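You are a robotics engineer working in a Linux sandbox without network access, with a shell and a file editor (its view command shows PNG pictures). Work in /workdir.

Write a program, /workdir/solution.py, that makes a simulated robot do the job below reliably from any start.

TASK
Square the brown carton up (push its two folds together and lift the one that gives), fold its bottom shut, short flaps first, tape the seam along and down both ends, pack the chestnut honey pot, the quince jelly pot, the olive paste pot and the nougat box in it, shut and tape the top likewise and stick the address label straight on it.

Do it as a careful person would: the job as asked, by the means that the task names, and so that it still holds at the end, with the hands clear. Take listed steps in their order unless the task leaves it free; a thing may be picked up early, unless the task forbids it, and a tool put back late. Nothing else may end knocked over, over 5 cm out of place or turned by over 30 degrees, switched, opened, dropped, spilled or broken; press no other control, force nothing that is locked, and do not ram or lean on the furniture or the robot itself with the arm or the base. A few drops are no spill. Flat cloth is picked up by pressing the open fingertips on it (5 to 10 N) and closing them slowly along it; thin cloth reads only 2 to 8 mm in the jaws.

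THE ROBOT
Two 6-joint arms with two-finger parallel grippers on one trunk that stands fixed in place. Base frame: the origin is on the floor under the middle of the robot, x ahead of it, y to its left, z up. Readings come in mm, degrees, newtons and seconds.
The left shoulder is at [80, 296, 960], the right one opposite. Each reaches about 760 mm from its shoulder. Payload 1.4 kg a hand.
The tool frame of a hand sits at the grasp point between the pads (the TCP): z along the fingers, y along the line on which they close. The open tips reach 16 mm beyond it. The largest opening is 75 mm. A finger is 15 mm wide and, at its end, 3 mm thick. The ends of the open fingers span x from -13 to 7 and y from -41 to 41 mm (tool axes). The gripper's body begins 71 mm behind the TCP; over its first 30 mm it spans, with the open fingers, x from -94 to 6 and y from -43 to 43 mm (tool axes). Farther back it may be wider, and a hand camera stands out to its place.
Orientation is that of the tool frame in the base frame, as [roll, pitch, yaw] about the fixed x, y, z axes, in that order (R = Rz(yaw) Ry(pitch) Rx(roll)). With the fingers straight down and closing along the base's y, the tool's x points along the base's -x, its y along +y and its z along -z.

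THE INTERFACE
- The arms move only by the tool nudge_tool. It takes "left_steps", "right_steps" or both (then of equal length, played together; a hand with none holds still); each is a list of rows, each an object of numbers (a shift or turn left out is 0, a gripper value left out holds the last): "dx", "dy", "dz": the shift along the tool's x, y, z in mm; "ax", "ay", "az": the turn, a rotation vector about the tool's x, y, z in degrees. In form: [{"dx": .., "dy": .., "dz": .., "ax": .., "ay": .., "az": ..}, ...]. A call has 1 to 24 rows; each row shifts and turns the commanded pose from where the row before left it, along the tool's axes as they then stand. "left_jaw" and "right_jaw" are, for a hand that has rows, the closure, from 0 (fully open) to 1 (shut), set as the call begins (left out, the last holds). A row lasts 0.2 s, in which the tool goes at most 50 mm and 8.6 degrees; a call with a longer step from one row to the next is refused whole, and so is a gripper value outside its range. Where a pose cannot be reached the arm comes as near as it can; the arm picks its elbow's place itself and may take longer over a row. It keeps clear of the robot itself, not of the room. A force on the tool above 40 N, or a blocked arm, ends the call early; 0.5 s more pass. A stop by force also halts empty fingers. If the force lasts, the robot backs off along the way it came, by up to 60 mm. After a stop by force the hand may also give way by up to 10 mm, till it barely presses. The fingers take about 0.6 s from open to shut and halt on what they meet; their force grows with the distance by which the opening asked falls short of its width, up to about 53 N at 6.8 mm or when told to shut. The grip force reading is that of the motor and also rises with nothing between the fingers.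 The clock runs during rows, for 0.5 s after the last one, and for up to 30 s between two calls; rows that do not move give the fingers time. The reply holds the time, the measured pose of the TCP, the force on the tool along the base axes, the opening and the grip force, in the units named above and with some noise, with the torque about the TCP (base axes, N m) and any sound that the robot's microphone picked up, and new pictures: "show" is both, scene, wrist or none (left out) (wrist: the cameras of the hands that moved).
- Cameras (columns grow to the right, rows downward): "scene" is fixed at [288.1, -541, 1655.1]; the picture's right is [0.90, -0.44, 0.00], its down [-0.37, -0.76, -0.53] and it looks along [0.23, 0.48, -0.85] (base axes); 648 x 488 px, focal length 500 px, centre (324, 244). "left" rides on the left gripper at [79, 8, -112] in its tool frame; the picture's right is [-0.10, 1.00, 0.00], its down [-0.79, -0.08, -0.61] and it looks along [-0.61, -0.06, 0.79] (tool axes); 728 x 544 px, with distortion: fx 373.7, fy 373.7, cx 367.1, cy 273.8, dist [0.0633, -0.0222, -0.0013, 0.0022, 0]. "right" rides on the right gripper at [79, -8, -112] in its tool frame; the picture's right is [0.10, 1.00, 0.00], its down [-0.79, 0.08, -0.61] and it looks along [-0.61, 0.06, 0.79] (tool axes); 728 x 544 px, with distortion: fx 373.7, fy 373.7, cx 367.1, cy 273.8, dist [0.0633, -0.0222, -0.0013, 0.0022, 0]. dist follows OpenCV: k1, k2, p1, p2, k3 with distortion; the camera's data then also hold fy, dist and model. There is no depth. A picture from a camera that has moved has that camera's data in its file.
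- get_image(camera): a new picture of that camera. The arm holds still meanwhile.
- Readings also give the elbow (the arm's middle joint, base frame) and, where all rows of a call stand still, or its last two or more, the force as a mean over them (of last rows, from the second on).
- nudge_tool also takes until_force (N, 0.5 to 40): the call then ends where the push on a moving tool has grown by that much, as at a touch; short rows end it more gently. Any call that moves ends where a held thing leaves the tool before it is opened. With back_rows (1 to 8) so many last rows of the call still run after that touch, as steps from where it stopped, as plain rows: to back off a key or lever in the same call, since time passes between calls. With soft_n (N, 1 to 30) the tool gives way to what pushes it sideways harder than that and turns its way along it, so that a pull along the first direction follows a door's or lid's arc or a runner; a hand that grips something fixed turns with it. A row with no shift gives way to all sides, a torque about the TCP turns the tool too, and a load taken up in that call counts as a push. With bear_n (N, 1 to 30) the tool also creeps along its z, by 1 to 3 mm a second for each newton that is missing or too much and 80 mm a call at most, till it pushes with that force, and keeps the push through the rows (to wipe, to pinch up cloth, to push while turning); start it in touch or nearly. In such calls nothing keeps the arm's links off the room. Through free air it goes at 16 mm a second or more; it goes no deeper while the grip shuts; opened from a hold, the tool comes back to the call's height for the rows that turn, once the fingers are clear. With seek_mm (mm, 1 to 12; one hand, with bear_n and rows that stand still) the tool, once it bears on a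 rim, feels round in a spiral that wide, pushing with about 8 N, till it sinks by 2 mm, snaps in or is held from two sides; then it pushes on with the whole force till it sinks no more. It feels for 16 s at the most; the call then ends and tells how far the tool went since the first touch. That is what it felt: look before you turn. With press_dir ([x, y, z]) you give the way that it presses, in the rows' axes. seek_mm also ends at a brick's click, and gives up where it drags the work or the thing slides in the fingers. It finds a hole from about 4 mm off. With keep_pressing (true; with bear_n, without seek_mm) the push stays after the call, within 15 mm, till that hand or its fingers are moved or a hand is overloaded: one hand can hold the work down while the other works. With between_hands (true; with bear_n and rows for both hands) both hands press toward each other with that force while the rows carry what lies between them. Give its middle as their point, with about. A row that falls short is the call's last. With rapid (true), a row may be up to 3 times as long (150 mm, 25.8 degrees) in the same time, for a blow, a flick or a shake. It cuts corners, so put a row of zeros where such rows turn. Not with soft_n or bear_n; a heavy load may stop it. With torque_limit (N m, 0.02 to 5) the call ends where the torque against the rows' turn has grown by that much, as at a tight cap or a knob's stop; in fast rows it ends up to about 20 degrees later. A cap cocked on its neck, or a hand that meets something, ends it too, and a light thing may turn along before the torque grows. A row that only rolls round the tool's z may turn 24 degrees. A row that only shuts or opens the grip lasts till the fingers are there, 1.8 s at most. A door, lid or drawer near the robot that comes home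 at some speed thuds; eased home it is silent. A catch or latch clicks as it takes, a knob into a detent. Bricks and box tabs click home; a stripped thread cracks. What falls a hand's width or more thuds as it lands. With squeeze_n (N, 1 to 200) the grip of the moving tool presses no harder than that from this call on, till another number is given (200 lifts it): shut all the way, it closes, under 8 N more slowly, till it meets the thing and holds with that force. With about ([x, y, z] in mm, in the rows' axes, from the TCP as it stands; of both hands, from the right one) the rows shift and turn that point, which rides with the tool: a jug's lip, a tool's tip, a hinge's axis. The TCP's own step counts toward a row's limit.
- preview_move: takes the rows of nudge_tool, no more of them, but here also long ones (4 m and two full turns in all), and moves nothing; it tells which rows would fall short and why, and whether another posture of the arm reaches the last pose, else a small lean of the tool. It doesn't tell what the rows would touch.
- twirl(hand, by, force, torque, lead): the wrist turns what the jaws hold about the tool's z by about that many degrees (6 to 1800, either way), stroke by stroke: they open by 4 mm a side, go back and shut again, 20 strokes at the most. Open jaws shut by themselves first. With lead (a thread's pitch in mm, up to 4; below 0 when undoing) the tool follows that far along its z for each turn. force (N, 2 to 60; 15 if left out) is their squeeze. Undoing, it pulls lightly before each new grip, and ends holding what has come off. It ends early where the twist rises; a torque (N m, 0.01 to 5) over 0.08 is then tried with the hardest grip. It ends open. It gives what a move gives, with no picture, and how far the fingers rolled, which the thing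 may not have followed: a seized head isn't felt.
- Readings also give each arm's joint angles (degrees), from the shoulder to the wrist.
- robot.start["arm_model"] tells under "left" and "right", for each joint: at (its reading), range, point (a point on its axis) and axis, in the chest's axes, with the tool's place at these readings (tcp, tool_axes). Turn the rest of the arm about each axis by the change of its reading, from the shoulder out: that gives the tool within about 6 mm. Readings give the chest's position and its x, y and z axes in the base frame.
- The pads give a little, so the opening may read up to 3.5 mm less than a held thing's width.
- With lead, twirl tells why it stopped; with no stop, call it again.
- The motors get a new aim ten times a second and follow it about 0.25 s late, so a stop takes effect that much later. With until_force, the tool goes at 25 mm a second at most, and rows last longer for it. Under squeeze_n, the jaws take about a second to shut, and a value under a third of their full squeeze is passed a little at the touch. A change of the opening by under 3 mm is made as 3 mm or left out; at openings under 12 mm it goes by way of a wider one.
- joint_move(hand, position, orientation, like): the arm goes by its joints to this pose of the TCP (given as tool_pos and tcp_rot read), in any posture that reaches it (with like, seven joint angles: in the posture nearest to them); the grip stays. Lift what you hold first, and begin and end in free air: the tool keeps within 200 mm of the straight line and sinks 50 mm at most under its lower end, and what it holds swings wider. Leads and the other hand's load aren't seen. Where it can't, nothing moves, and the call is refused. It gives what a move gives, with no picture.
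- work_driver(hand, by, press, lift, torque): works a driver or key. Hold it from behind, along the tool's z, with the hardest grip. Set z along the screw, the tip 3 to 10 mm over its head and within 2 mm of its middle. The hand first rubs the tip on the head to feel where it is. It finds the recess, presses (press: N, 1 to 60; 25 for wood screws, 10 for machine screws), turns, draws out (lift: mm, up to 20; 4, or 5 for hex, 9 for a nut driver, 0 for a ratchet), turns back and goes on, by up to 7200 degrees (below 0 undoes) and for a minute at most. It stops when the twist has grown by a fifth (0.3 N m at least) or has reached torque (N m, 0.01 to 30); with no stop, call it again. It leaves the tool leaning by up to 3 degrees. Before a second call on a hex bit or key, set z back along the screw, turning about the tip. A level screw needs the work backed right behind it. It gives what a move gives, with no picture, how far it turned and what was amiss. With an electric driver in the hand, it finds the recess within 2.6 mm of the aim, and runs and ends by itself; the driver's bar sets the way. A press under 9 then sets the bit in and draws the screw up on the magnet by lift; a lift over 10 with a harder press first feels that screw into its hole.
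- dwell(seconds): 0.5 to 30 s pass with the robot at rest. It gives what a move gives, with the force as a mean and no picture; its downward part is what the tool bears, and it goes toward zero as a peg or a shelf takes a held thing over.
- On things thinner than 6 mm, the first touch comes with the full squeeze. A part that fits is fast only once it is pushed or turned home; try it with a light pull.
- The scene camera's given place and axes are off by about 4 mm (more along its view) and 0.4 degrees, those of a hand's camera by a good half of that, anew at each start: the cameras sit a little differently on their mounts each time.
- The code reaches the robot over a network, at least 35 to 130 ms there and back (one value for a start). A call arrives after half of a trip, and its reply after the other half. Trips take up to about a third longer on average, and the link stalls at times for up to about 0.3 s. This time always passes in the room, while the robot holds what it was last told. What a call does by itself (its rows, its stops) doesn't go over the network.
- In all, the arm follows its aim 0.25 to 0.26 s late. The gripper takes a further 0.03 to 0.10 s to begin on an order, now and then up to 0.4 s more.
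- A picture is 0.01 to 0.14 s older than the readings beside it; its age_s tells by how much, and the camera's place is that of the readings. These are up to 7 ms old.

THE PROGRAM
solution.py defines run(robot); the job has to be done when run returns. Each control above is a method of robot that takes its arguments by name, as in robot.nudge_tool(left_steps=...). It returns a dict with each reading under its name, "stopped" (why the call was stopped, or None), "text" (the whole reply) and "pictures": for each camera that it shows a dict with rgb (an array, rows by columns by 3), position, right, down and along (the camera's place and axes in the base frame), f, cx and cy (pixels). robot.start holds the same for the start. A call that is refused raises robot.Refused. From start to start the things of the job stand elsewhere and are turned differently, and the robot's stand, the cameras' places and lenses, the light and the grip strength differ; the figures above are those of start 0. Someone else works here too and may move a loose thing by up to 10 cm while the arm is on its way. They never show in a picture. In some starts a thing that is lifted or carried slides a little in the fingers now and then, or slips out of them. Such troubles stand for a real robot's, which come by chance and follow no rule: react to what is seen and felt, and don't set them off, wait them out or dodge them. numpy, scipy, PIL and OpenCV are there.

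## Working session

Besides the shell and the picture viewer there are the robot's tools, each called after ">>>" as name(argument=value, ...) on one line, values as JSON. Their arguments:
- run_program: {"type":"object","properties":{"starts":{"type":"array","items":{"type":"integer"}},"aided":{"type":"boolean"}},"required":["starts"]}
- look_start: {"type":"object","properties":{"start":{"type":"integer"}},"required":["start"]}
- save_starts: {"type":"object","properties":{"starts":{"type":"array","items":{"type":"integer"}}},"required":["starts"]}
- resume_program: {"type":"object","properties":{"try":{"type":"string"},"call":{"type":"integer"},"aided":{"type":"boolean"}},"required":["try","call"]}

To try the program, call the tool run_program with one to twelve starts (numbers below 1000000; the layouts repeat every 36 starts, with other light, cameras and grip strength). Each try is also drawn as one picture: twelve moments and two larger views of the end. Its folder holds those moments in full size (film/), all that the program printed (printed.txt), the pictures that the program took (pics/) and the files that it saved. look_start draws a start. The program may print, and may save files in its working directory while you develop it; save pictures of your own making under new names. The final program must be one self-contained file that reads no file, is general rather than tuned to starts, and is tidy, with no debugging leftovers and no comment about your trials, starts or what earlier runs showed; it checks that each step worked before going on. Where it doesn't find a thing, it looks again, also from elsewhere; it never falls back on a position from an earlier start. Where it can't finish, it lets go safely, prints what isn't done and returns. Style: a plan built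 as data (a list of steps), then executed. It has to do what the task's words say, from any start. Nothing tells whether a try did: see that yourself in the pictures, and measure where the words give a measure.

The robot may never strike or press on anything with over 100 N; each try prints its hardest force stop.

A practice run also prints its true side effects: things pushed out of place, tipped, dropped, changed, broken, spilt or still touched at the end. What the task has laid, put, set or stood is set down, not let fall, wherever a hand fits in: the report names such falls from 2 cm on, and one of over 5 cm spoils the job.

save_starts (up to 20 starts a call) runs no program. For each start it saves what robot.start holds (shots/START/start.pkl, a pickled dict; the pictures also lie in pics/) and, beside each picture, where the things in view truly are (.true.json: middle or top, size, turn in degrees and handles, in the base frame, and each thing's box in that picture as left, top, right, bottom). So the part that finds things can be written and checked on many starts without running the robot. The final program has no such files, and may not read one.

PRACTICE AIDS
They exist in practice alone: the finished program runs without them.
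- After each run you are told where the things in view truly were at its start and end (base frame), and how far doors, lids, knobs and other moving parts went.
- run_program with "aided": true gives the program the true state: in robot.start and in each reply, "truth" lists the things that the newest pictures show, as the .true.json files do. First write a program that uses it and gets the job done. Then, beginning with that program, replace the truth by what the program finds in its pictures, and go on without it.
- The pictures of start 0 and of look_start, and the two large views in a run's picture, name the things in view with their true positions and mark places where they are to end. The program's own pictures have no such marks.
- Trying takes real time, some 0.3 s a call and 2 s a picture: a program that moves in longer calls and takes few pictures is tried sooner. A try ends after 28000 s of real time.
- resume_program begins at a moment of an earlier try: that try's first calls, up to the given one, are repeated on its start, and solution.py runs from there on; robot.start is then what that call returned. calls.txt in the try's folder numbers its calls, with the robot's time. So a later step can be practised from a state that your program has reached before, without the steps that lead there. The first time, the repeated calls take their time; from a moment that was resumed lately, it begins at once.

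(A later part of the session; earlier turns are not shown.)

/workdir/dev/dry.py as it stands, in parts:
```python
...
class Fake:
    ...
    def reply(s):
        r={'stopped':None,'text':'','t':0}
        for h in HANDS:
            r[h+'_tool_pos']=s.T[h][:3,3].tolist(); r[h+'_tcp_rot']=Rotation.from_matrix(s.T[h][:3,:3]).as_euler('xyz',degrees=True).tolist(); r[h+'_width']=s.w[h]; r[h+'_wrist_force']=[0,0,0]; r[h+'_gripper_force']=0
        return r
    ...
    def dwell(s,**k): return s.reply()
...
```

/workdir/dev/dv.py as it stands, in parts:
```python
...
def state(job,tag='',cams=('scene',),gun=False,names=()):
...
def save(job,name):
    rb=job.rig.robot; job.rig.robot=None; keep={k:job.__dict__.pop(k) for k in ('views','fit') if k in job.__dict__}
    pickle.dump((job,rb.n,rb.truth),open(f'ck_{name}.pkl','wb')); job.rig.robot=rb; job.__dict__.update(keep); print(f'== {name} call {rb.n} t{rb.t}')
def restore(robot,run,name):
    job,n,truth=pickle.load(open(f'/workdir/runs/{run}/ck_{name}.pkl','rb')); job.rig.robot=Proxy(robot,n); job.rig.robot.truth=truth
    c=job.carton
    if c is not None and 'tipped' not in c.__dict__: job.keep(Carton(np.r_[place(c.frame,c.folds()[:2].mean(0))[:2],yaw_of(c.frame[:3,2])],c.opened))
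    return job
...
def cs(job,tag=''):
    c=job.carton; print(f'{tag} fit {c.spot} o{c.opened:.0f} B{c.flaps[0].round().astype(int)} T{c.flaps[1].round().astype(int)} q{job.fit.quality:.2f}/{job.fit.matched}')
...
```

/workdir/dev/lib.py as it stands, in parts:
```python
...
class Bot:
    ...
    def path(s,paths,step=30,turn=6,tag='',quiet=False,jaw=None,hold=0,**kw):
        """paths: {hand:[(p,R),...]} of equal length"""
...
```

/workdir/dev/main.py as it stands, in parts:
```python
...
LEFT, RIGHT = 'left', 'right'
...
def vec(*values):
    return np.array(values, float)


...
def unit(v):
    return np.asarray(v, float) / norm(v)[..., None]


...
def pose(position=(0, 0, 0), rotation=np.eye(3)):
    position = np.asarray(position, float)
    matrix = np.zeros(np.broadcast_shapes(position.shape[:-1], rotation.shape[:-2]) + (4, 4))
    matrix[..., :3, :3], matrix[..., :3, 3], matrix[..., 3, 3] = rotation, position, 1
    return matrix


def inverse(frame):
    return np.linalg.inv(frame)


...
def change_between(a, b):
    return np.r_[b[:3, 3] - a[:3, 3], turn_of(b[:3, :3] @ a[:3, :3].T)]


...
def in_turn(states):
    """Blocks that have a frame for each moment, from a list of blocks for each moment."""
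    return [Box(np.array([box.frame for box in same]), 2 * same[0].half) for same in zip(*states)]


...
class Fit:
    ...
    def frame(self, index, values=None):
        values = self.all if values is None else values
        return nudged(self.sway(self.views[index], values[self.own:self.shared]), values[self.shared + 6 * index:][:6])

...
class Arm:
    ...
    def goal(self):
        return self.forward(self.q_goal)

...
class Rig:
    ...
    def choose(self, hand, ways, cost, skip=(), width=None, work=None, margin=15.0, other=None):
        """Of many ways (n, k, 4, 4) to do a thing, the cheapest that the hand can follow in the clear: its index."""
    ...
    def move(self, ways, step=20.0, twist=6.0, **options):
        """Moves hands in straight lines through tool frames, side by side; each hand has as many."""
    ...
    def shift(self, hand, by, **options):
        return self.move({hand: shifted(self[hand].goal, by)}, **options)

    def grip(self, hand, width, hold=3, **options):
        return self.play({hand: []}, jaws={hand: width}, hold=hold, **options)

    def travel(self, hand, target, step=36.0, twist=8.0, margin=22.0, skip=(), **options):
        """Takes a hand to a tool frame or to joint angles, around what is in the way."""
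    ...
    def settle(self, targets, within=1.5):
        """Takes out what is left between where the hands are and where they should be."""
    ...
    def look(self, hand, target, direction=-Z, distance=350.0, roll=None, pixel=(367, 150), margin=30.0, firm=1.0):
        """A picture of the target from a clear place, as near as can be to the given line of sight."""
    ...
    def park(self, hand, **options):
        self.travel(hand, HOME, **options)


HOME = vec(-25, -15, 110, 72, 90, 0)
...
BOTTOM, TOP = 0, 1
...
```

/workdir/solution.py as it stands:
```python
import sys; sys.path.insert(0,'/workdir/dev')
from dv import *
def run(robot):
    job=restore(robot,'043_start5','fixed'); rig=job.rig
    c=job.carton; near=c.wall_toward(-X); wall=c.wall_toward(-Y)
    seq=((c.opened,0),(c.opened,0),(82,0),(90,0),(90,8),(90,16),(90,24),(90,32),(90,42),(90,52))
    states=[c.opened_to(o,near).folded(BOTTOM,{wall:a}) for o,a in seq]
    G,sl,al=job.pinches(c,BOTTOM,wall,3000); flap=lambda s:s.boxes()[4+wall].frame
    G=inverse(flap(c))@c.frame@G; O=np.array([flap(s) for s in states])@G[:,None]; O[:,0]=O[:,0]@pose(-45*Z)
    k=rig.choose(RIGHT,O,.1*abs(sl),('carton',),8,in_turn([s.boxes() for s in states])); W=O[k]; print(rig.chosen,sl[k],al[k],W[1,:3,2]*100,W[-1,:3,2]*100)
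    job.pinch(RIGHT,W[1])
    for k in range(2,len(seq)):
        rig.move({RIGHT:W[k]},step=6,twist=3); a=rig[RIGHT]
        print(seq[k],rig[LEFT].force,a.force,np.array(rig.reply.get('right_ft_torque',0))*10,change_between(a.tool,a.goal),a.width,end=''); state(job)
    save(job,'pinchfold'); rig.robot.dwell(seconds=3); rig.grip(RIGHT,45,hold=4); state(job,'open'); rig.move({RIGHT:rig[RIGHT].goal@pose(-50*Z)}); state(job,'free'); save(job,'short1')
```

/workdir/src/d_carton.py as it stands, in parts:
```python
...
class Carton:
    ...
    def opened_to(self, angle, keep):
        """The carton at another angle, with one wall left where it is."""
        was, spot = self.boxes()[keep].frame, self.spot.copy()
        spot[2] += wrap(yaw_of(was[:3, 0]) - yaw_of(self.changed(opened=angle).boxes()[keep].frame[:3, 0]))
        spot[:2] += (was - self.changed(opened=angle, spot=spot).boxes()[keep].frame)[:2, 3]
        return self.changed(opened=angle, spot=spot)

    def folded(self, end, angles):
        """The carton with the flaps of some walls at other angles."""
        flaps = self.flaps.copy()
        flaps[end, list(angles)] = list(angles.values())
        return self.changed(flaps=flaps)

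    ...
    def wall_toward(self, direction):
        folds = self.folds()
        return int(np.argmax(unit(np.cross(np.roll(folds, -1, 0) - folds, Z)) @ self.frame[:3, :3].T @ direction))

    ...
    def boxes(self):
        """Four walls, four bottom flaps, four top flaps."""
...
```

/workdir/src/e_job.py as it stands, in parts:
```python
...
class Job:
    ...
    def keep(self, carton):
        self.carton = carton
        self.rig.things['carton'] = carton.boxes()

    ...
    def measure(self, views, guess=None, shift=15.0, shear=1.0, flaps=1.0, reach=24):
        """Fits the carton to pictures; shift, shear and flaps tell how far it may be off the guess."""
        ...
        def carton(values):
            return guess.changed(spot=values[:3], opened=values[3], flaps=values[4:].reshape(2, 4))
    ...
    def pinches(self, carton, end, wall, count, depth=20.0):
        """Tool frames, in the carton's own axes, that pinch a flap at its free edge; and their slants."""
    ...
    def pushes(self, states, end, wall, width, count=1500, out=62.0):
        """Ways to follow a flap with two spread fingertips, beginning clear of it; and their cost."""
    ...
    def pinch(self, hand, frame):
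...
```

```bash
cd /workdir; cat dev/dv.py dev/dry.py dev/build.py dev/crop.py dev/montage.py; cat runs/030_start5/solution.py; echo ------; cat runs/039_start5/solution.py
```

```text
"""development harness: checkpoints, logging"""
import sys, pickle, os, time, traceback, gzip
sys.path.insert(0,'/workdir/dev')
from main import *
import main
np.set_printoptions(precision=1,suppress=True,linewidth=220)
class Proxy:
    def __init__(s,r,n=0): s._r=r; s.n=n; s.start=r.start; s.Refused=r.Refused; s.truth={}; s.t=0; s.fresh={}
    def __getattr__(s,k):
        f=getattr(s._r,k)
        def g(**kw):
            r=f(**kw); s.n+=1; s.t=r.get('t',s.t)
            if r.get('truth'): s.fresh={t['name']:t for t in r['truth']}; s.truth.update(s.fresh)
            if r.get('stopped'): print(f'  STOP#{s.n}',r['stopped'][:110])
            for l in r.get('text','').split('\n'):
                if not l.startswith(('left_','right_','t:','chest','left joints','right joints','stopped','taken','force stops','stops so')) and l.strip() and 'stops so far' not in l: print(f'  #{s.n}',l[:150])
            return r
        return g
def state(job,tag='',cams=('scene',),gun=False,names=()):
    rb=job.rig.robot; T={}; vs=[]
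    for c in cams: vs.append(job.rig.picture(c)); T.update(rb.fresh)
    o=f'{tag} #{rb.n} |'
    for n,t in sorted(T.items(),key=lambda k:(k[0].split()[-2:],k[0])):
        if n=='brown carton': o+=f" C{[int(v) for v in t['centre']]} y{t['yaw']:.0f} t{t['tilt']}"
        elif 'flap' in n or 'wall' in n:
            if n.endswith(('right wall','back wall')) and 'brown carton left wall' in T: continue
            o+=' '+''.join(w[0] for w in n.split()[2:]).replace('bf','B').replace('tf','T')+f"{t['now']:.0f}"
        elif ('gun' in n and gun) or ('tape' in n and 'gun' not in n) or any(k in n for k in names): o+=f" {n[:10]}{t.get('centre')} y{t.get('yaw')} t{t.get('tilt')}"
    print(o); return vs
def rep(job,h,tag=''):
    a=job.rig[h]; e=change_between(a.tool,a.goal)
    print(f'{tag} {h[0]} p{a.tool[:3,3]} lag{e[:3]} {e[3:]} F{a.force} w{a.width} q{a.q.round().astype(int)}')
def save(job,name):
    rb=job.rig.robot; job.rig.robot=None; keep={k:job.__dict__.pop(k) for k in ('views','fit') if k in job.__dict__}
    pickle.dump((job,rb.n,rb.truth),open(f'ck_{name}.pkl','wb')); job.rig.robot=rb; job.__dict__.update(keep); print(f'== {name} call {rb.n} t{rb.t}')
def restore(robot,run,name):
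    job,n,truth=pickle.load(open(f'/workdir/runs/{run}/ck_{name}.pkl','rb')); job.rig.robot=Proxy(robot,n); job.rig.robot.truth=truth
    c=job.carton
    if c is not None and 'tipped' not in c.__dict__: job.keep(Carton(np.r_[place(c.frame,c.folds()[:2].mean(0))[:2],yaw_of(c.frame[:3,2])],c.opened))
    return job
def begin(robot):
    rb=Proxy(robot); rb.truth={t['name']:t for t in robot.start.get('truth',[])}; return Job(rb)
def dump(obj,name):
    for v in obj.get('views',[]): v.likeness={}; v.colours=v.colours.astype(np.float16)
    pickle.dump(obj,open(name,'wb'))
    for v in obj.get('views',[]): v.colours=v.colours.astype(np.float32)
def undump(name):
    obj=pickle.load(open(name,'rb'))
    for v in obj.get('views',[]): v.colours=v.colours.astype(np.float32)
    return obj
def draw(view,parts=(),frame=None,col=(255,0,255),im=None,wire=False):
    if im is None:
        im=view.rgb[:,:,::-1].copy(); cv2.drawContours(im,cv2.findContours(view.hidden,1,1)[0],-1,(255,255,0),1)
    if wire:
        for p in parts: cv2.polylines(im,[cv2.convexHull(np.clip(view.project(p,frame)*8,-2e5,2e5).astype(np.int32))],True,col,1,shift=3)
    elif len(parts): cv2.drawContours(im,cv2.findContours(view.outline(parts,frame),1,1)[0],-1,col,1)
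    return im
def truth_things(job):
    T=job.rig.robot.truth; job.rig.things.pop('unknown',None)
    for n,t in T.items():
        if 'centre' in t and 'size' in t and 'carton' not in n and 'label' not in n.replace('label feeder','') and 'gun' not in n:
            job.rig.things[n]=[Box(flat_pose(*t['centre'][:2],t['yaw'],t['centre'][2]),t['size'])]
    print(list(job.rig.things))
def tip_pose(point,rotation): return pose(point-rotation@TIP,rotation)
def pad_pose(point,rotation,width,side): return pose(point-rotation@vec(-1,side*width/2,15),rotation)
def check(job,h,T,skip=('table','carton','other'),w=None):
    q,room=job.rig[h].reach(T); c=job.rig.clearance(h,q,skip=skip,width=w); print(h,q.round(),round(float(room)),round(float(c))); return room>0 and c>-3
def tilts(rig,n,z,spread,x=None):
    zz=unit(unit(z)+rig.random.normal(0,1,(n,3))*rig.random.uniform(0,spread,(n,1)))
    R=axes(zz,rig.random.normal(0,1,(n,3)) if x is None else np.broadcast_to(x,(n,3))+rig.random.normal(0,spread,(n,3)))
    return R,np.degrees(np.arccos(np.clip(zz@unit(z),-1,1)))
def spot_of(job):
    x,y,yaw=job.carton.spot; F=flat_pose(x,y,yaw,0)
    return (lambda s,u,z: place(F,[u,110-s,z])),F[:3,0],F[:3,1]
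def now(job,*names):
    T=job.rig.robot.truth; return [T.get('brown carton '+n,{}).get('now') for n in names]
def cs(job,tag=''):
    c=job.carton; print(f'{tag} fit {c.spot} o{c.opened:.0f} B{c.flaps[0].round().astype(int)} T{c.flaps[1].round().astype(int)} q{job.fit.quality:.2f}/{job.fit.matched}')
def sheet(job,views,name,parts=None,scale=.6,cols=3):
    ims=[cv2.resize(draw(v,job.carton.parts() if parts is None else parts,wire=True),(int(728*scale),int(544*scale)),interpolation=cv2.INTER_AREA) for v in views]
    ims+=[ims[0]*0]*(-len(ims)%min(cols,len(ims))); cv2.imwrite(name,np.vstack([np.hstack(ims[i:i+cols]) for i in range(0,len(ims),cols)]))
def why(rig,hand,ways,cost=0,skip=(),width=None,work=None,margin=0,other=None):
    q,room=rig[hand].reach(ways); ok=np.where(room.min(1)>3)[0]; print(' WHY',hand,'reach',len(ok),'of',len(q),'per pt',(room>3).sum(0))
    if not len(ok): k=room.min(1).argmax(); print('  best room',room[k],q[k,room[k].argmin()]); return
    ok=ok[:1200]; g=np.concatenate([rig.clearance(hand,q[p],skip,width,work,other) for p in np.array_split(ok,len(ok)//40+1)]); print('  clear per pt',(g>0).sum(0))
    k=ok[g.min(1).argmax()]; m,r=rig[hand].balls(q[k],width); out=[]
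    for n,bs in [('trunk',TRUNK),*rig.things.items(),('work',work or [])]:
        if n in skip: continue
        for i,b in enumerate(bs):
            d=b.distance(m)-r
            if n=='work': d[...,-20:]+=MAY_TOUCH
            j=np.unravel_index(d.argmin(),d.shape); out.append((round(float(d.min())),n,i,'pt',int(j[0]),'ball',int(j[1])))
    o=rig[LEFT if hand==RIGHT else RIGHT].balls(other); d=(norm(m[...,:,None,:]-o[0][...,None,:,:])-o[1]-r[:,None]-8); j=np.unravel_index(d.argmin(),d.shape); out.append((round(float(d.min())),'other',[int(v) for v in j]))
    print('  gaps',g[g.min(1).argmax()],'z',ways[k,0,:3,2]*100,ways[k,-1,:3,2]*100,sorted(out,key=lambda v:v[0])[:3])
_choose=Rig.choose
def _c(s,*a,**k):
    try: return _choose(s,*a,**k)
    except Trouble:
        if VERBOSE[0]: why(s,*a,**k)
        raise
Rig.choose=_c; VERBOSE=[True]
"""dry run of solution.py with an ideal robot and blank pictures"""
import sys; sys.path.insert(0,'/workdir/dev'); sys.path.insert(0,'/workdir')
import os; os.makedirs('/tmp/dry',exist_ok=True); os.chdir('/tmp/dry')
import dv
from dv import *
class Fake:
    Refused=KeyError; start={}
    def reply(s):
        r={'stopped':None,'text':'','t':0}
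        for h in HANDS:
            r[h+'_tool_pos']=s.T[h][:3,3].tolist(); r[h+'_tcp_rot']=Rotation.from_matrix(s.T[h][:3,:3]).as_euler('xyz',degrees=True).tolist(); r[h+'_width']=s.w[h]; r[h+'_wrist_force']=[0,0,0]; r[h+'_gripper_force']=0
        return r
    def nudge_tool(s,**k):
        for h in HANDS:
            for r in k.get(h+'_steps',[]):
                d=vec(r['dx'],r['dy'],r['dz']); a=vec(r['ax'],r['ay'],r['az'])
                assert norm(d)<=50*(3 if k.get('rapid') else 1) and (norm(a)<=8.6*(3 if k.get('rapid') else 1) or norm(a[:2])<1e-3),r
                s.T[h]=s.T[h]@pose(d,turn(a))
            if h+'_jaw' in k: s.w[h]=75*(1-k[h+'_jaw'])
        return s.reply()
    def dwell(s,**k): return s.reply()
    def get_image(s,camera):
        p=dict(pickle.load(open('/workdir/shots/5/start.pkl','rb'))['pictures'][camera])
        if camera in HANDS:
            F=s.T[camera]@s.job.rig[camera].given_mount; p.update(position=F[:3,3],right=F[:3,0],down=F[:3,1],along=F[:3,2]); p['rgb']=p['rgb']*0
        return {'pictures':{camera:p}}
fake=Fake(); old=dv.restore
def restore(robot,run,name):
    job=old(robot,run,name); fake.T={h:job.rig[h].aim for h in HANDS}; fake.w={h:job.rig[h].width for h in HANDS}; fake.job=job; return job
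dv.restore=restore; dv.state=lambda job,tag='',cams=('scene',),**k:[job.rig.picture(c) for c in cams]; dv.rep=lambda *a,**k:None
class F2:
    def __init__(s,shape,guess,*a,**k): s.values=np.array(guess,float); s.quality=1; s.matched=100; s.doubt=s.values*0
dv.Fit=main.Fit=F2
main.Rig.touch=lambda s,ways,far,**k:(s.move({h:shifted(s[h].goal,w*far/2) for h,w in ways.items()}),list(ways))[1]
import solution; t=time.time(); solution.run(fake); print('DRY OK',round(time.time()-t,1))
import glob
def build(out='/workdir/dev/main.py'):
    open(out,'w').write(''.join(open(f).read() for f in sorted(glob.glob('/workdir/src/[a-z]_*.py'))))
if __name__=='__main__': build()
import sys,cv2,numpy as np
sys.path.insert(0,'/workdir/dev')
from montage import montage
def crop(f,x0,y0,w,h,s,grid=20):
    im=cv2.imread(f); im=cv2.copyMakeBorder(im,0,600,0,600,0)[y0:y0+h,x0:x0+w]
    im=cv2.resize(im,None,fx=s,fy=s,interpolation=cv2.INTER_CUBIC)
    im=(255*(im/255.)**0.75).astype(np.uint8)
    for x in range((x0//grid+1)*grid,x0+w,grid):
        X=int((x-x0+.5)*s); cv2.line(im,(X,0),(X,6),(0,255,255)); cv2.putText(im,str(x),(X-12,17),0,0.35,(0,255,255))
    for y in range((y0//grid+1)*grid,y0+h,grid):
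        Y=int((y-y0+.5)*s); cv2.line(im,(0,Y),(6,Y),(0,255,255)); cv2.putText(im,str(y),(8,Y+4),0,0.35,(0,255,255))
    return im
if __name__=='__main__':
    out,cols,w,h,s=sys.argv[1],*map(int,sys.argv[2:5]),float(sys.argv[5]); ims=[]
    for a in sys.argv[6:]:
        f,x,y=a.split(','); ims.append(crop(f,int(x),int(y),w,h,s,20 if s>=2 else 50))
    cv2.imwrite(out,montage(ims,cols,labels=['']*len(ims)))
import sys, cv2, numpy as np
def montage(files, cols, w=None, labels=None):
    ims=[cv2.imread(f) if isinstance(f,str) else f for f in files]
    if w is None: w=ims[0].shape[1]
    h=int(w*ims[0].shape[0]/ims[0].shape[1])
    ims=[cv2.resize(i,(w,h),interpolation=cv2.INTER_AREA if i.shape[1]>w else cv2.INTER_CUBIC) for i in ims]
    for k,i in enumerate(ims):
        t=labels[k] if labels else (files[k].split('/')[-1] if isinstance(files[k],str) else str(k))
        cv2.putText(i,t,(4,16),0,0.5,(0,0,0),3);cv2.putText(i,t,(4,16),0,0.5,(0,255,255),1)
    while len(ims)%cols: ims.append(np.zeros_like(ims[0]))
    return np.vstack([np.hstack(ims[r:r+cols]) for r in range(0,len(ims),cols)])
if __name__=='__main__':
    out,cols,w=sys.argv[1],int(sys.argv[2]),int(sys.argv[3])
    cv2.imwrite(out,montage(sys.argv[4:],cols,w))
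import sys; sys.path.insert(0,'/workdir/dev')
from dv import *
def run(robot):
    job=restore(robot,'022_start5','dragged'); rig=job.rig
    rig.things['gun']=[Box(flat_pose(481,-507,15,749),(307,135,58))]
    P,t,l=spot_of(job); rig.shift(LEFT,Z*50)
    n=3000; tilt=rig.random.uniform(20,50,n); sw=rig.random.uniform(-25,25,n); sg=rig.random.choice([-1,1],n)
    d=spin(2,sw)@t; z=d*sin(tilt)[:,None]-Z*cos(tilt)[:,None]; R=axes(z,y=t*sg[:,None])
    low=np.stack([np.full(n,-1.),-sg*3.,np.full(n,15.)],1)
    at=lambda s,u,zz:pose(P(s,u,zz)-np.einsum('nij,nj->ni',R,low),R)
    W=np.stack([at(146,u,zz) for u,zz in ((-143,760),(-143,726.5),(-120,726.5))],1)
    x,y,yaw=job.carton.spot(); rig.things['sweep']=[block((-118,130),(-270,180),(770,890),flat_pose(x,y,yaw,0))]
    k=rig.choose(LEFT,W,abs(tilt-42)+abs(sw),skip=('carton','table'),width=0); print(rig.chosen,tilt[k],sw[k],sg[k]); W=W[k]; del rig.things['sweep']
    rig.travel(LEFT,W[0],jaws={LEFT:0},margin=15); rig.move({LEFT:W[1]}); rig.settle({LEFT:W[1]},1)
    rig.shift(LEFT,t*23,step=6)
    rig.shift(LEFT,-Z*14,step=3); rep(job,LEFT,'pin'); print(place(rig[LEFT].tool,low[k]))
    v=rig.look(RIGHT,P(300,-40,730),-Z,300)
    f=Fit(flat_shape,job.carton.spot()+np.r_[t[:2]*10,0],(10,10,4),[v],24); print(f.values,f.quality)
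    job.keep(Carton.lying(*f.values)); save(job,'pinned')
    P,t,l=spot_of(job)
    tilt=rig.random.uniform(10,50,n); sw=rig.random.uniform(-50,35,n)
    d=spin(2,sw)@l; z=d*sin(tilt)[:,None]-Z*cos(tilt)[:,None]; R=axes(z,y=l*sg[:,None]); 
    W=np.stack([at(s,-100,zz) for s,zz in ((395,760),(395,723),(377,723),(220,865),(150,850))],1)
    k=rig.choose(RIGHT,W,abs(tilt-40)+.3*abs(sw),skip=('carton','table'),width=0); print(rig.chosen,tilt[k],sw[k],sg[k]); W=W[k]
    rig.travel(RIGHT,W[0],jaws={RIGHT:0},margin=15); rig.move({RIGHT:W[1]}); rig.settle({RIGHT:W[1]},1); rep(job,RIGHT,'low')
    rig.shift(RIGHT,l*8); print(rig.touch({RIGHT:l},30)); rep(job,RIGHT,'in'); save(job,'atfold')
    G=rig[RIGHT].goal
    for phi in (0,5,10,20,35,55,75,90):
        rig.move({RIGHT:shifted(G,l*(160*(1-cos(phi))+12*cos(phi))+Z*(160*sin(phi)-phi*.1))},step=6); rep(job,RIGHT,str(phi)); state(job,str(phi))
    rep(job,LEFT); save(job,'raised')
------
import sys; sys.path.insert(0,'/workdir/dev')
from dv import *
def run(robot):
    job=restore(robot,'037_start5','standing'); rig=job.rig; truth_things(job)
    v=rig.picture('scene'); a,b=v.on_level([[357,218],[465,358]],TABLE); print(a,b)
    rig.things['leaflet']=[block((0,200),(-215,215),(0,120),flat_pose(*((a+b)/2)[:2],yaw_of(a-b)-90)),block((50,150),(-215,215),(120,280),flat_pose(*((a+b)/2)[:2],yaw_of(a-b)-90))]
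    job.keep(Carton((439,-22,-9),51))
    vs=[rig.look(RIGHT,job.carton.frame[:3,3],unit(X+Y*.4-Z*1.2),380),v]; job.measure(vs,shear=6,flaps=3); cs(job); save(job,'lying')
    c=job.carton; n=4000; best=[]
    for wall in (RIGHT_END,LEFT_END):
        G,sl,al=job.pinches(c,BOTTOM,wall,n); yaw=rig.random.uniform(-180,180,n); spot=np.array([390,-150])
        E0=c.changed(spot=(0,0,0),tipped=90).frame; E=pose(np.r_[spot,0],spin(2,yaw))@E0
        W=np.stack([c.frame@G@pose(-Z*45),c.frame@G,pose(Z*60)@c.frame@G,pose(Z*40)@E@G,E@G,E@G@pose(-Z*45)],1)
        q,room=rig[RIGHT].reach(W); ok=room.min(1)>5
        try:
            k0=rig.clearance(RIGHT,q[ok,:2],('carton',),30,c.boxes()).min(1); cost=.3*abs(wrap(yaw[ok],180))+3*np.maximum(15-k0,0)+3*np.maximum(15-room[ok].min(1),0)+1e3*(k0<0); k=np.where(ok)[0][cost.argmin()]
            print(wall,ok.sum(),cost.min(),sl[k],al[k],yaw[k],q[k,1],q[k,4]); best.append((cost.min(),W[k],c.changed(spot=np.r_[spot,yaw[k]],tipped=90)))
        except ValueError: pass
    _,W,end=min(best,key=lambda b:b[0]); h=RIGHT
    rig.travel(h,W[0],jaws={h:30},margin=15); rig.settle({h:W[0]}); rig.move({h:W[1]},step=10); rig.settle({h:W[1]}); rep(job,h,'at')
    rig.grip(h,0,hold=5,squeeze_n=30); rep(job,h,'shut'); state(job)
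    rig.move({h:W[2]},step=10); rep(job,h,'up'); rig.shift(h,-Z*15,step=5); rep(job,h,'down'); rig.shift(h,Z*15,step=5); rep(job,h,'up'); state(job); save(job,'lifted')
    rig[h].load=c.balls(W[1]); del rig.things['carton']
    rig.travel(h,W[3],step=22,twist=6,margin=15); rep(job,h,'turned'); state(job)
    rig.move({h:W[4]},step=6); rep(job,h,'set'); state(job); rig[h].load=np.zeros((0,4)); job.keep(end)
    rig.grip(h,30,hold=4); rig.move({h:W[5]}); rig.park(h)
    vs=[rig.look(RIGHT,job.carton.frame[:3,3],unit(X*.3+Y*.5-Z),420)]+state(job,'up'); job.measure(vs,shear=8,flaps=3,reach=36); cs(job); save(job,'standing'); sheet(job,vs,'a.png')
```

View /workdir/start0/pics/000_scene.png

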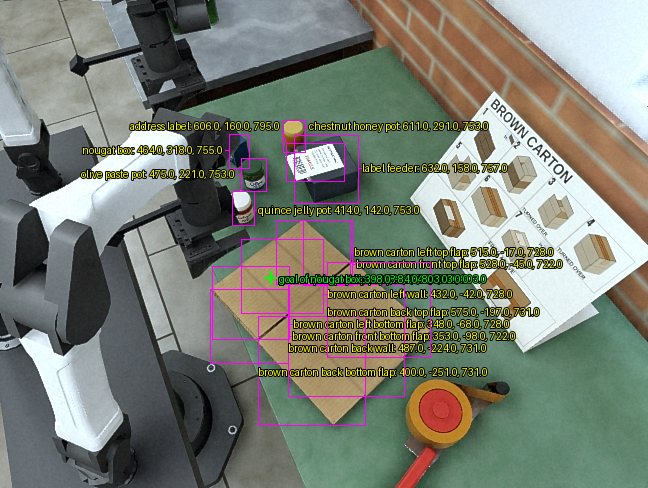

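```bash
cd /workdir; cat > solution.py <<'EOF'
import sys; sys.path.insert(0,'/workdir/dev')
from dv import *
def run(robot):
    job=restore(robot,'043_start5','fixed'); rig=job.rig
    c=job.carton; near=c.wall_toward(-X); wall=c.wall_toward(-Y); print(c.spot,c.opened,near,wall)
    seq=((c.opened,0),(c.opened,0),(82,0),(90,0),(90,8),(90,16),(90,24),(90,32),(90,42),(90,52))
    states=[c.opened_to(o,near).folded(BOTTOM,{wall:a}) for o,a in seq]
    G,sl,al=job.pinches(c,BOTTOM,wall,3000); flap=lambda s:s.boxes()[4+wall].frame
    G=inverse(flap(c))@c.frame@G; O=np.array([flap(s) for s in states])@G[:,None]; O[:,0]=O[:,0]@pose(-45*Z)
    other=np.array([rig[LEFT].q]*6+[HOME]*4)
    k=rig.choose(RIGHT,O,.1*abs(sl),('carton',),8,in_turn([s.boxes() for s in states]),other=other); W=O[k]; print(rig.chosen,sl[k],al[k],W[1,:3,2]*100,W[-1,:3,2]*100)
    job.pinch(RIGHT,W[1])
    for k in range(2,len(seq)):
        if k==6:
            rig.grip(LEFT,30,hold=4); rig.move({LEFT:rig[LEFT].goal@pose(-45*Z)}); job.keep(states[5]); rig.park(LEFT)
        rig.move({RIGHT:W[k]},step=6,twist=3); a=rig[RIGHT]
        print(seq[k],rig[LEFT].force,a.force,np.array(rig.reply.get('right_ft_torque',0))*10,change_between(a.tool,a.goal),a.width,end=''); state(job)
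    save(job,'pinchfold'); rig.robot.dwell(seconds=3); rig.grip(RIGHT,45,hold=4); state(job,'open'); rig.move({RIGHT:rig[RIGHT].goal@pose(-50*Z)}); state(job,'free'); save(job,'short1')
EOF
python dev/dry.py 2>&1 | tail -20
```

```text
[ 420.4 -122.1  172.1] 73.63873353957818 2 1
[23.9  3.5 46.2] 46.12754420951525 -9.08069475815745 [ 65.7 -29.6 -69.3] [ 63.9 -64.  -42.7]
(82, 0) [0 0 0] [0 0 0] 0 [-0. -0.  0. -0.  0.  0.] 0.0(90, 0) [0 0 0] [0 0 0] 0 [-0. -0.  0. -0.  0.  0.] 0.0(90, 8) [0 0 0] [0 0 0] 0 [-0. -0.  0. -0.  0. -0.] 0.0(90, 16) [0 0 0] [0 0 0] 0 [-0. -0.  0. -0.  0.  0.] 0.0(90, 24) [0 0 0] [0 0 0] 0 [-0. -0.  0. -0. -0. -0.] 0.0(90, 32) [0 0 0] [0 0 0] 0 [-0. -0.  0. -0. -0. -0.] 0.0(90, 42) [0 0 0] [0 0 0] 0 [-0. -0.  0. -0. -0.  0.] 0.0(90, 52) [0 0 0] [0 0 0] 0 [-0. -0.  0. -0. -0. -0.] 0.0== pinchfold call 217 t0
== short1 call 222 t0
DRY OK 0.6
```

>>> resume_program(try="043_start5", call=195, aided=true)

```text
start 5: the program ran to its end; ended at 335 s after 30 calls; force stops 0; side effects: none; picture: runs/044_start5/film.png
truly, at the start (base frame, mm): brown carton middle [368.0, -72.0, 722.0], turned -85.0 degrees; chestnut honey pot middle [424.0, 147.0, 753.0], turned -100.0 degrees; brown carton inside top [324.0, -76.0, 803.0], turned -85.0 degrees; quince jelly pot middle [435.0, 317.0, 753.0], turned -91.0 degrees; olive paste pot middle [496.0, 233.0, 753.0], turned 62.0 degrees; nougat box middle [328.0, 273.0, 755.0], turned -130.0 degrees; address label middle [591.0, 113.0, 795.0], turned -116.0 degrees; brown carton left bottom flap middle [279.0, -49.0, 728.0], turned to 0.0 degrees (shut 90.0, open 0.0); brown carton front bottom flap middle [277.0, -79.0, 722.0], turned to 0.0 degrees (shut 90.0, open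 0.0); brown carton left wall middle [366.0, -42.0, 728.0], turned to 2.0 degrees (shut 90.0, open 0.0); brown carton left top flap middle [453.0, -35.0, 728.0], turned to 0.0 degrees (shut 90.0, open 0.0); brown carton back bottom flap middle [290.0, -239.0, 731.0], turned to 0.0 degrees (shut 90.0, open 0.0); brown carton front top flap middle [459.0, -65.0, 722.0], turned to 0.0 degrees (shut 90.0, open 0.0); brown carton back wall middle [381.0, -232.0, 731.0], turned to 178.0 degrees (shut 90.0, open 0.0); brown carton right bottom flap middle [296.0, -269.0, 725.0], turned to -0.0 degrees (shut 90.0, open 0.0); brown carton right wall middle [383.0, -262.0, 725.0], turned to 2.0 degrees (shut 90.0, open 0.0)
truly, at the end (base frame, mm): brown carton middle [509.0, -66.0, 851.0], turned 82.0 degrees; chestnut honey pot middle [423.0, 150.0, 753.0], turned -101.0 degrees; quince jelly pot middle [435.0, 317.0, 753.0], turned -91.0 degrees; olive paste pot middle [496.0, 233.0, 753.0], turned 62.0 degrees; nougat box middle [328.0, 273.0, 755.0], turned -130.0 degrees; address label middle [601.0, 128.0, 795.0], turned -119.0 degrees; brown carton left bottom flap middle [416.0, -145.0, 935.0], turned to 25.8 degrees (shut 90.0, open 0.0); brown carton back bottom flap middle [348.0, -38.0, 943.0], turned to -0.1 degrees (shut 90.0, open 0.0); brown carton front bottom flap middle [508.0, -66.0, 943.0], turned to 1.3 degrees (shut 90.0, open 0.0); brown carton left wall middle [413.0, -163.0, 851.0], turned to 87.9 degrees (shut 90.0, open 0.0); brown carton back wall middle [348.0, -38.0, 851.0], turned to 92.1 degrees (shut 90.0, open 0.0); brown carton right bottom flap middle [443.0, 56.0, 939.0], turned to 3.9 degrees (shut 90.0, open 0.0); brown carton left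 top flap middle [414.0, -157.0, 764.0], turned to 8.6 degrees (shut 90.0, open 0.0); brown carton right wall middle [444.0, 59.0, 851.0], turned to 87.9 degrees (shut 90.0, open 0.0); brown carton back top flap middle [345.0, -38.0, 760.0], turned to -3.3 degrees (shut 90.0, open 0.0); brown carton front top flap middle [509.0, -66.0, 760.0], turned to 0.2 degrees (shut 90.0, open 0.0)
truly, parts that move: brown carton left bottom flap turns from 90 (shut) to 0 (open) degrees: 0 at the start, -0.6 to 49.7 on the way, 25.8 at the end; brown carton front bottom flap turns from 90 (shut) to 0 (open) degrees: 0 at the start, 0 to 1.3 on the way, 1.3 at the end; brown carton left wall turns from 90 (shut) to 0 (open) degrees: 2 at the start, 2 to 90 on the way, 87.9 at the end; brown carton left top flap turns from 90 (shut) to 0 (open) degrees: 0 at the start, 0 to 8.6 on the way, 8.6 at the end; brown carton back bottom flap turns from 90 (shut) to 0 (open) degrees: 0 at the start, -1.1 to 0 on the way, -0.1 at the end; brown carton front top flap turns from 90 (shut) to 0 (open) degrees: 0 at the start, -0.4 to 0.2 on the way, 0.2 at the end; brown carton back wall turns from 90 (shut) to 0 (open) degrees: 178 at the start, 90 to 178 on the way, 92.1 at the end; brown carton right bottom flap turns from 90 (shut) to 0 (open) degrees: -0 at the start, -0 to 3.9 on the way, 3.9 at the end
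[ 420.4 -122.1  172.1] 73.63873353957818 2 1
[23.9  3.5 46.2] 46.12754420951525 -9.08069475815745 [ 65.7 -29.6 -69.3] [ 63.9 -64.  -42.7]
(82, 0) [ 2.2 -1.8  3.2] [2.4 0.9 1.2] [-0.5  0.7 -0.6] [-0.3  3.4 -0.2  0.9 -0.1  1.5] 2.9 #203 | bB-0 fB1 lB1 rB4 C[512, -115, 851] y82 t90 lw81 bT-5 lT9
(90, 0) [1.3 0.1 3.9] [3.3 1.4 2.8] [-0.2  1.5 -0.7] [-0.5  3.2 -0.   0.7  0.3  1.4] 2.9 #205 | bB-0 fB1 lB0 rB4 C[517, -93, 851] y82 t90 lw89 bT-5 lT9
(90, 8) [0.2 0.4 3.6] [-1.  -4.4  0.1] [ 0.9 -3.2  1.4] [-0.8  0.6  0.  -0.3  0.4 -0.2] 2.9 #207 | bB-0 fB1 lB7 rB4 C[518, -89, 851] y82 t90 lw90 bT-5 lT9
(90, 16) [0.4 1.2 2.9] [-3.3 -4.6 -0.2] [ 1.9 -3.8  1.8] [-1.9  0.4 -0.3 -0.3  0.4 -0. ] 2.9 #209 | bB-0 fB1 lB15 rB4 C[519, -88, 852] y83 t90 lw90 bT-4 lT9
(90, 24) [2.  0.5 1.8] [-2.1 -2.7 -0.1] [2.7 1.6 0.3] [-3.1 -5.5 -0.7 -1.8  0.8 -0.4] 2.9 #214 | bB-0 fB1 lB21 rB4 C[519, -80, 852] y84 t90 lw90 fT0 lT9
(90, 32) [ 2.8 -0.1  0.6] [-3.3 -2.5  2.5] [2.5 1.7 0.1] [-3.8 -4.9 -0.7 -2.2  0.8 -0.5] 2.9 #216 | bB-0 fB1 lB29 rB4 C[520, -80, 851] y84 t90 lw89 fT0 lT9
(90, 42) [2.8 1.  1.1] [ 0.  -2.6  1.5] [ 3.   2.6 -0.6] [-4.5 -5.3 -0.8 -1.8  0.8 -0.3] 2.9 #218 | bB-0 fB1 lB39 rB4 C[519, -81, 851] y84 t90 lw89 fT0 lT9
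(90, 52) [1.9 0.5 1.5] [-0.5 -2.6  1.8] [ 1.7  1.4 -0.1] [-3.4 -3.6 -0.5 -1.3  0.8 -0.4] 2.9 #220 | bB-0 fB1 lB50 rB4 C[518, -84, 851] y84 t90 lw88 fT0 lT9
== pinchfold call 220 t328.6
open #223 | bB-0 fB1 lB32 rB4 C[516, -82, 851] y84 t90 lw88 fT0 lT9
free #225 | bB-0 fB1 lB26 rB4 C[509, -66, 851] y82 t90 lw88 bT-3 lT9
== short1 call 225 t335.2
```

```bash
cd /workdir; cat > solution.py <<'EOF'
import sys; sys.path.insert(0,'/workdir/dev')
from dv import *
def run(robot):
    job=restore(robot,'044_start5','short1'); rig=job.rig
    rig.shift(RIGHT,Z*40); rig.park(RIGHT)
    c=job.carton; near=c.wall_toward(-X); wall=c.wall_toward(-Y)
    vs=[rig.look(RIGHT,job.carton.frame[:3,3],unit(X*.3+Y*.5-Z),420)]+state(job,'up'); job.measure(vs,c.folded(BOTTOM,{wall:26}),shear=3,flaps=4,reach=36); cs(job); c=job.carton
    seq=(26,26,35,45,55,65,78,90,105,120)
    states=[c.folded(BOTTOM,{wall:a}) for a in seq]
    O,cost=job.pushes(states,BOTTOM,wall,0,out=66)
    k=rig.choose(RIGHT,O,cost,('carton',),0,in_turn([s.boxes() for s in states])); W=O[k]; print(rig.chosen,W[1,:3,2]*100,W[-1,:3,2]*100)
    rig.travel(RIGHT,W[0],jaws={RIGHT:0},margin=15); rig.settle({RIGHT:W[0]}); rig.move({RIGHT:W[1]},step=8)
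    def go(k):
        rig.move({RIGHT:W[k]},step=6,twist=3); a=rig[RIGHT]
        print(seq[k],a.force,change_between(a.tool,a.goal),end=''); state(job)
    for k in range(2,8): go(k)
    def up(tag):
        rig.shift(RIGHT,Z*45+(W[1,:3,3]-W[7,:3,3])*vec(1,1,0)*.3); state(job,tag)
    up('after90'); rig.move({RIGHT:W[7]},step=8); rig.robot.dwell(seconds=25); state(job); up('after90long')
    rig.move({RIGHT:W[7]},step=8); go(8); go(9); rig.move({RIGHT:W[7]},step=8); up('after120'); 
    rig.move({RIGHT:W[7:]},step=8); rig.robot.dwell(seconds=25); state(job); rig.move({RIGHT:W[7]},step=8); up('after120long'); rig.robot.dwell(seconds=25); state(job,'later'); save(job,'short1')
EOF
python dev/dry.py 2>&1 | tail -20 | cut -c1-300
```

```text
 fit [429.8 -77.9 172.1] o90 B[ 0 26  0  3] T[-1  7 -5  0] q1.00/100
[17.4 22.1  0.1] [  7.   50.2 -86.2] [  4.7  34.1 -93.9]
35 [0 0 0] [ 0. -0. -0.  0. -0. -0.]45 [0 0 0] [ 0.  0. -0. -0. -0. -0.]55 [0 0 0] [ 0.  0. -0. -0. -0. -0.]65 [0 0 0] [ 0.  0. -0. -0. -0. -0.]78 [0 0 0] [ 0.  0. -0. -0. -0. -0.]90 [0 0 0] [ 0.  0. -0. -0. -0. -0.]105 [0 0 0] [ 0.  0. -0.  0. -0.  0.]120 [0 0 0] [ 0.  0. -0. -0. -0.  0.]== short1 
DRY OK 0.3
```

>>> resume_program(try="044_start5", call=225, aided=true)

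```text
start 5: the program ran to its end; ended at 454 s after 43 calls; force stops 0; side effects: none; picture: runs/045_start5/film.png
truly, at the start (base frame, mm): brown carton middle [368.0, -72.0, 722.0], turned -85.0 degrees; chestnut honey pot middle [424.0, 147.0, 753.0], turned -100.0 degrees; brown carton inside top [324.0, -76.0, 803.0], turned -85.0 degrees; quince jelly pot middle [435.0, 317.0, 753.0], turned -91.0 degrees; olive paste pot middle [496.0, 233.0, 753.0], turned 62.0 degrees; nougat box middle [328.0, 273.0, 755.0], turned -130.0 degrees; address label middle [591.0, 113.0, 795.0], turned -116.0 degrees; brown carton left bottom flap middle [279.0, -49.0, 728.0], turned to 0.0 degrees (shut 90.0, open 0.0); brown carton front bottom flap middle [277.0, -79.0, 722.0], turned to 0.0 degrees (shut 90.0, open 0.0); brown carton left wall middle [366.0, -42.0, 728.0], turned to 2.0 degrees (shut 90.0, open 0.0); brown carton left top flap middle [453.0, -35.0, 728.0], turned to 0.0 degrees (shut 90.0, open 0.0); brown carton back bottom flap middle [290.0, -239.0, 731.0], turned to 0.0 degrees (shut 90.0, open 0.0); brown carton front top flap middle [459.0, -65.0, 722.0], turned to 0.0 degrees (shut 90.0, open 0.0); brown carton back wall middle [381.0, -232.0, 731.0], turned to 178.0 degrees (shut 90.0, open 0.0); brown carton right bottom flap middle [296.0, -269.0, 725.0], turned to -0.0 degrees (shut 90.0, open 0.0); brown carton right wall middle [383.0, -262.0, 725.0], turned to 2.0 degrees (shut 90.0, open 0.0)
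truly, at the end (base frame, mm): brown carton middle [516.0, -60.0, 851.0], turned 81.0 degrees; nougat box middle [328.0, 273.0, 755.0], turned -130.0 degrees; address label middle [601.0, 128.0, 795.0], turned -119.0 degrees; brown carton left bottom flap middle [426.0, -117.0, 914.0], turned to 67.8 degrees (shut 90.0, open 0.0); brown carton back bottom flap middle [356.0, -27.0, 943.0], turned to -0.1 degrees (shut 90.0, open 0.0); brown carton front bottom flap middle [517.0, -60.0, 943.0], turned to -1.4 degrees (shut 90.0, open 0.0); brown carton left wall middle [418.0, -154.0, 851.0], turned to 87.6 degrees (shut 90.0, open 0.0); brown carton back wall middle [356.0, -27.0, 851.0], turned to 92.4 degrees (shut 90.0, open 0.0); brown carton right bottom flap middle [453.0, 64.0, 939.0], turned to 3.9 degrees (shut 90.0, open 0.0); brown carton left top flap middle [420.0, -148.0, 764.0], turned to 8.7 degrees (shut 90.0, open 0.0); brown carton right wall middle [454.0, 67.0, 851.0], turned to 87.6 degrees (shut 90.0, open 0.0); brown carton back top flap middle [354.0, -27.0, 760.0], turned to -3.4 degrees (shut 90.0, open 0.0); brown carton front top flap middle [516.0, -59.0, 760.0], turned to 0.8 degrees (shut 90.0, open 0.0); brown carton right top flap middle [454.0, 67.0, 764.0], turned to -0.0 degrees (shut 90.0, open 0.0); label feeder middle [623.0, 116.0, 757.0], turned -119.0 degrees; leaflet middle [824.0, -238.0, 853.0], turned -86.0 degrees
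truly, parts that move: brown carton left bottom flap turns from 90 (shut) to 0 (open) degrees: 0 at the start, -0.6 to 115.7 on the way, 67.8 at the end; brown carton front bottom flap turns from 90 (shut) to 0 (open) degrees: 0 at the start, -1.9 to 1.3 on the way, -1.4 at the end; brown carton left wall turns from 90 (shut) to 0 (open) degrees: 2 at the start, 2 to 90 on the way, 87.6 at the end; brown carton left top flap turns from 90 (shut) to 0 (open) degrees: 0 at the start, 0 to 8.7 on the way, 8.7 at the end; brown carton back bottom flap turns from 90 (shut) to 0 (open) degrees: 0 at the start, -0.1 to 0 on the way, -0.1 at the end; brown carton front top flap turns from 90 (shut) to 0 (open) degrees: 0 at the start, 0 to 0.8 on the way, 0.8 at the end; brown carton back wall turns from 90 (shut) to 0 (open) degrees: 178 at the start, 90 to 178 on the way, 92.4 at the end; brown carton right bottom flap turns from 90 (shut) to 0 (open) degrees: -0 at the start, -0 to 3.9 on the way, 3.9 at the end
up #230 | bB-0 fB1 lB26 rB4 C[509, -66, 851] y82 t90 lw88 bT-3 fT0 lT9 rT-0
 fit [423.6 -53.9 172.2] o88 B[ 2 26 -1  4] T[ 1  8 -5  1] q0.87/67
[21.2 22.1  0.1] [  8.5  50.  -86.2] [  5.8  33.9 -93.9]
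35 [-4.3 -1.6  0. ] [ 0.8 -0.5 -0.7 -0.4  0.5 -0.6] #235 | bB-0 fB1 lB34 rB4 C[509, -66, 851] y82 t90 lw88 bT-3 fT0 lT9 rT-0
45 [-3.4 -2.6  0.5] [-0.3 -0.3 -1.7 -0.3  0.6 -0.5] #237 | bB-0 fB0 lB41 rB4 C[509, -65, 851] y82 t90 lw86 bT-3 fT0 lT9 rT-0
55 [-2.4 -3.5  2.1] [-1.  -0.4 -2.3 -0.6  0.6 -0.7] #239 | bB-0 fB-1 lB50 rB4 C[509, -65, 851] y82 t90 lw86 bT-3 fT0 lT9 rT-0
65 [-2.5 -2.4  3.8] [-1.2 -0.1 -3.8 -0.7  0.5 -0.8] #241 | bB-0 fB-2 lB59 rB4 C[510, -65, 851] y82 t90 lw86 bT-3 fT0 lT9 rT-0
78 [-1.4 -1.4  5.8] [-1.1 -1.  -4.  -1.1  0.5 -0.5] #243 | bB-0 fB-2 lB70 rB4 C[510, -64, 851] y82 t90 lw87 bT-3 fT0 lT9 rT-0
90 [-3.4 -0.6  3.2] [-1.  -2.1 -3.6 -0.9  0.7 -0.4] #245 | bB-0 fB-2 lB83 rB4 C[511, -63, 851] y82 t90 lw88 bT-3 fT0 lT9 rT-0
after90 #247 | bB-0 fB-2 lB48 rB4 C[511, -60, 851] y82 t90 lw86 bT-3 fT0 lT9 rT-0
 #250 | bB-0 fB-2 lB81 rB4 C[513, -59, 851] y81 t90 lw87 bT-3 fT1 lT9 rT-0
after90long #252 | bB-0 fB-2 lB47 rB4 C[515, -56, 851] y81 t90 lw86 bT-3 fT1 lT9 rT-0
105 [ 0.  -1.1  5.5] [ 1.3 -0.9 -4.5 -0.4  0.3 -0.5] #255 | bB-0 fB-2 lB99 rB4 C[517, -55, 851] y80 t90 lw88 bT-4 fT1 lT9 rT-0
120 [-0.1 -0.2  3.3] [-3.6 -4.3 -4.5 -0.9  1.1 -0.2] #257 | bB-0 fB-2 lB116 rB4 C[517, -55, 851] y80 t90 lw87 bT-4 fT1 lT9 rT-0
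after120 #260 | bB-0 fB-2 lB60 rB4 C[517, -57, 851] y81 t90 lw88 bT-4 fT1 lT9 rT-0
 #263 | bB-0 fB-1 lB114 rB4 C[517, -57, 851] y81 t90 lw88 bT-4 fT1 lT9 rT-0
after120long #266 | bB-0 fB-1 lB68 rB4 C[516, -60, 851] y81 t90 lw88 bT-3 fT1 lT9 rT-0
later #268 | bB-0 fB-1 lB68 rB4 C[516, -60, 851] y81 t90 lw88 bT-3 fT1 lT9 rT-0
== short1 call 268 t454.3
```

```bash
cd /workdir; ls runs/034_start5/pics | grep png; python dev/montage.py v/m.png 3 520 $(ls runs/034_start5/pics/*right.png | tail -6)
```

```text
055_scene.png
057_right.png
061_right.png
064_right.png
066_right.png
070_right.png
074_right.png
078_right.png
082_right.png
084_right.png
```

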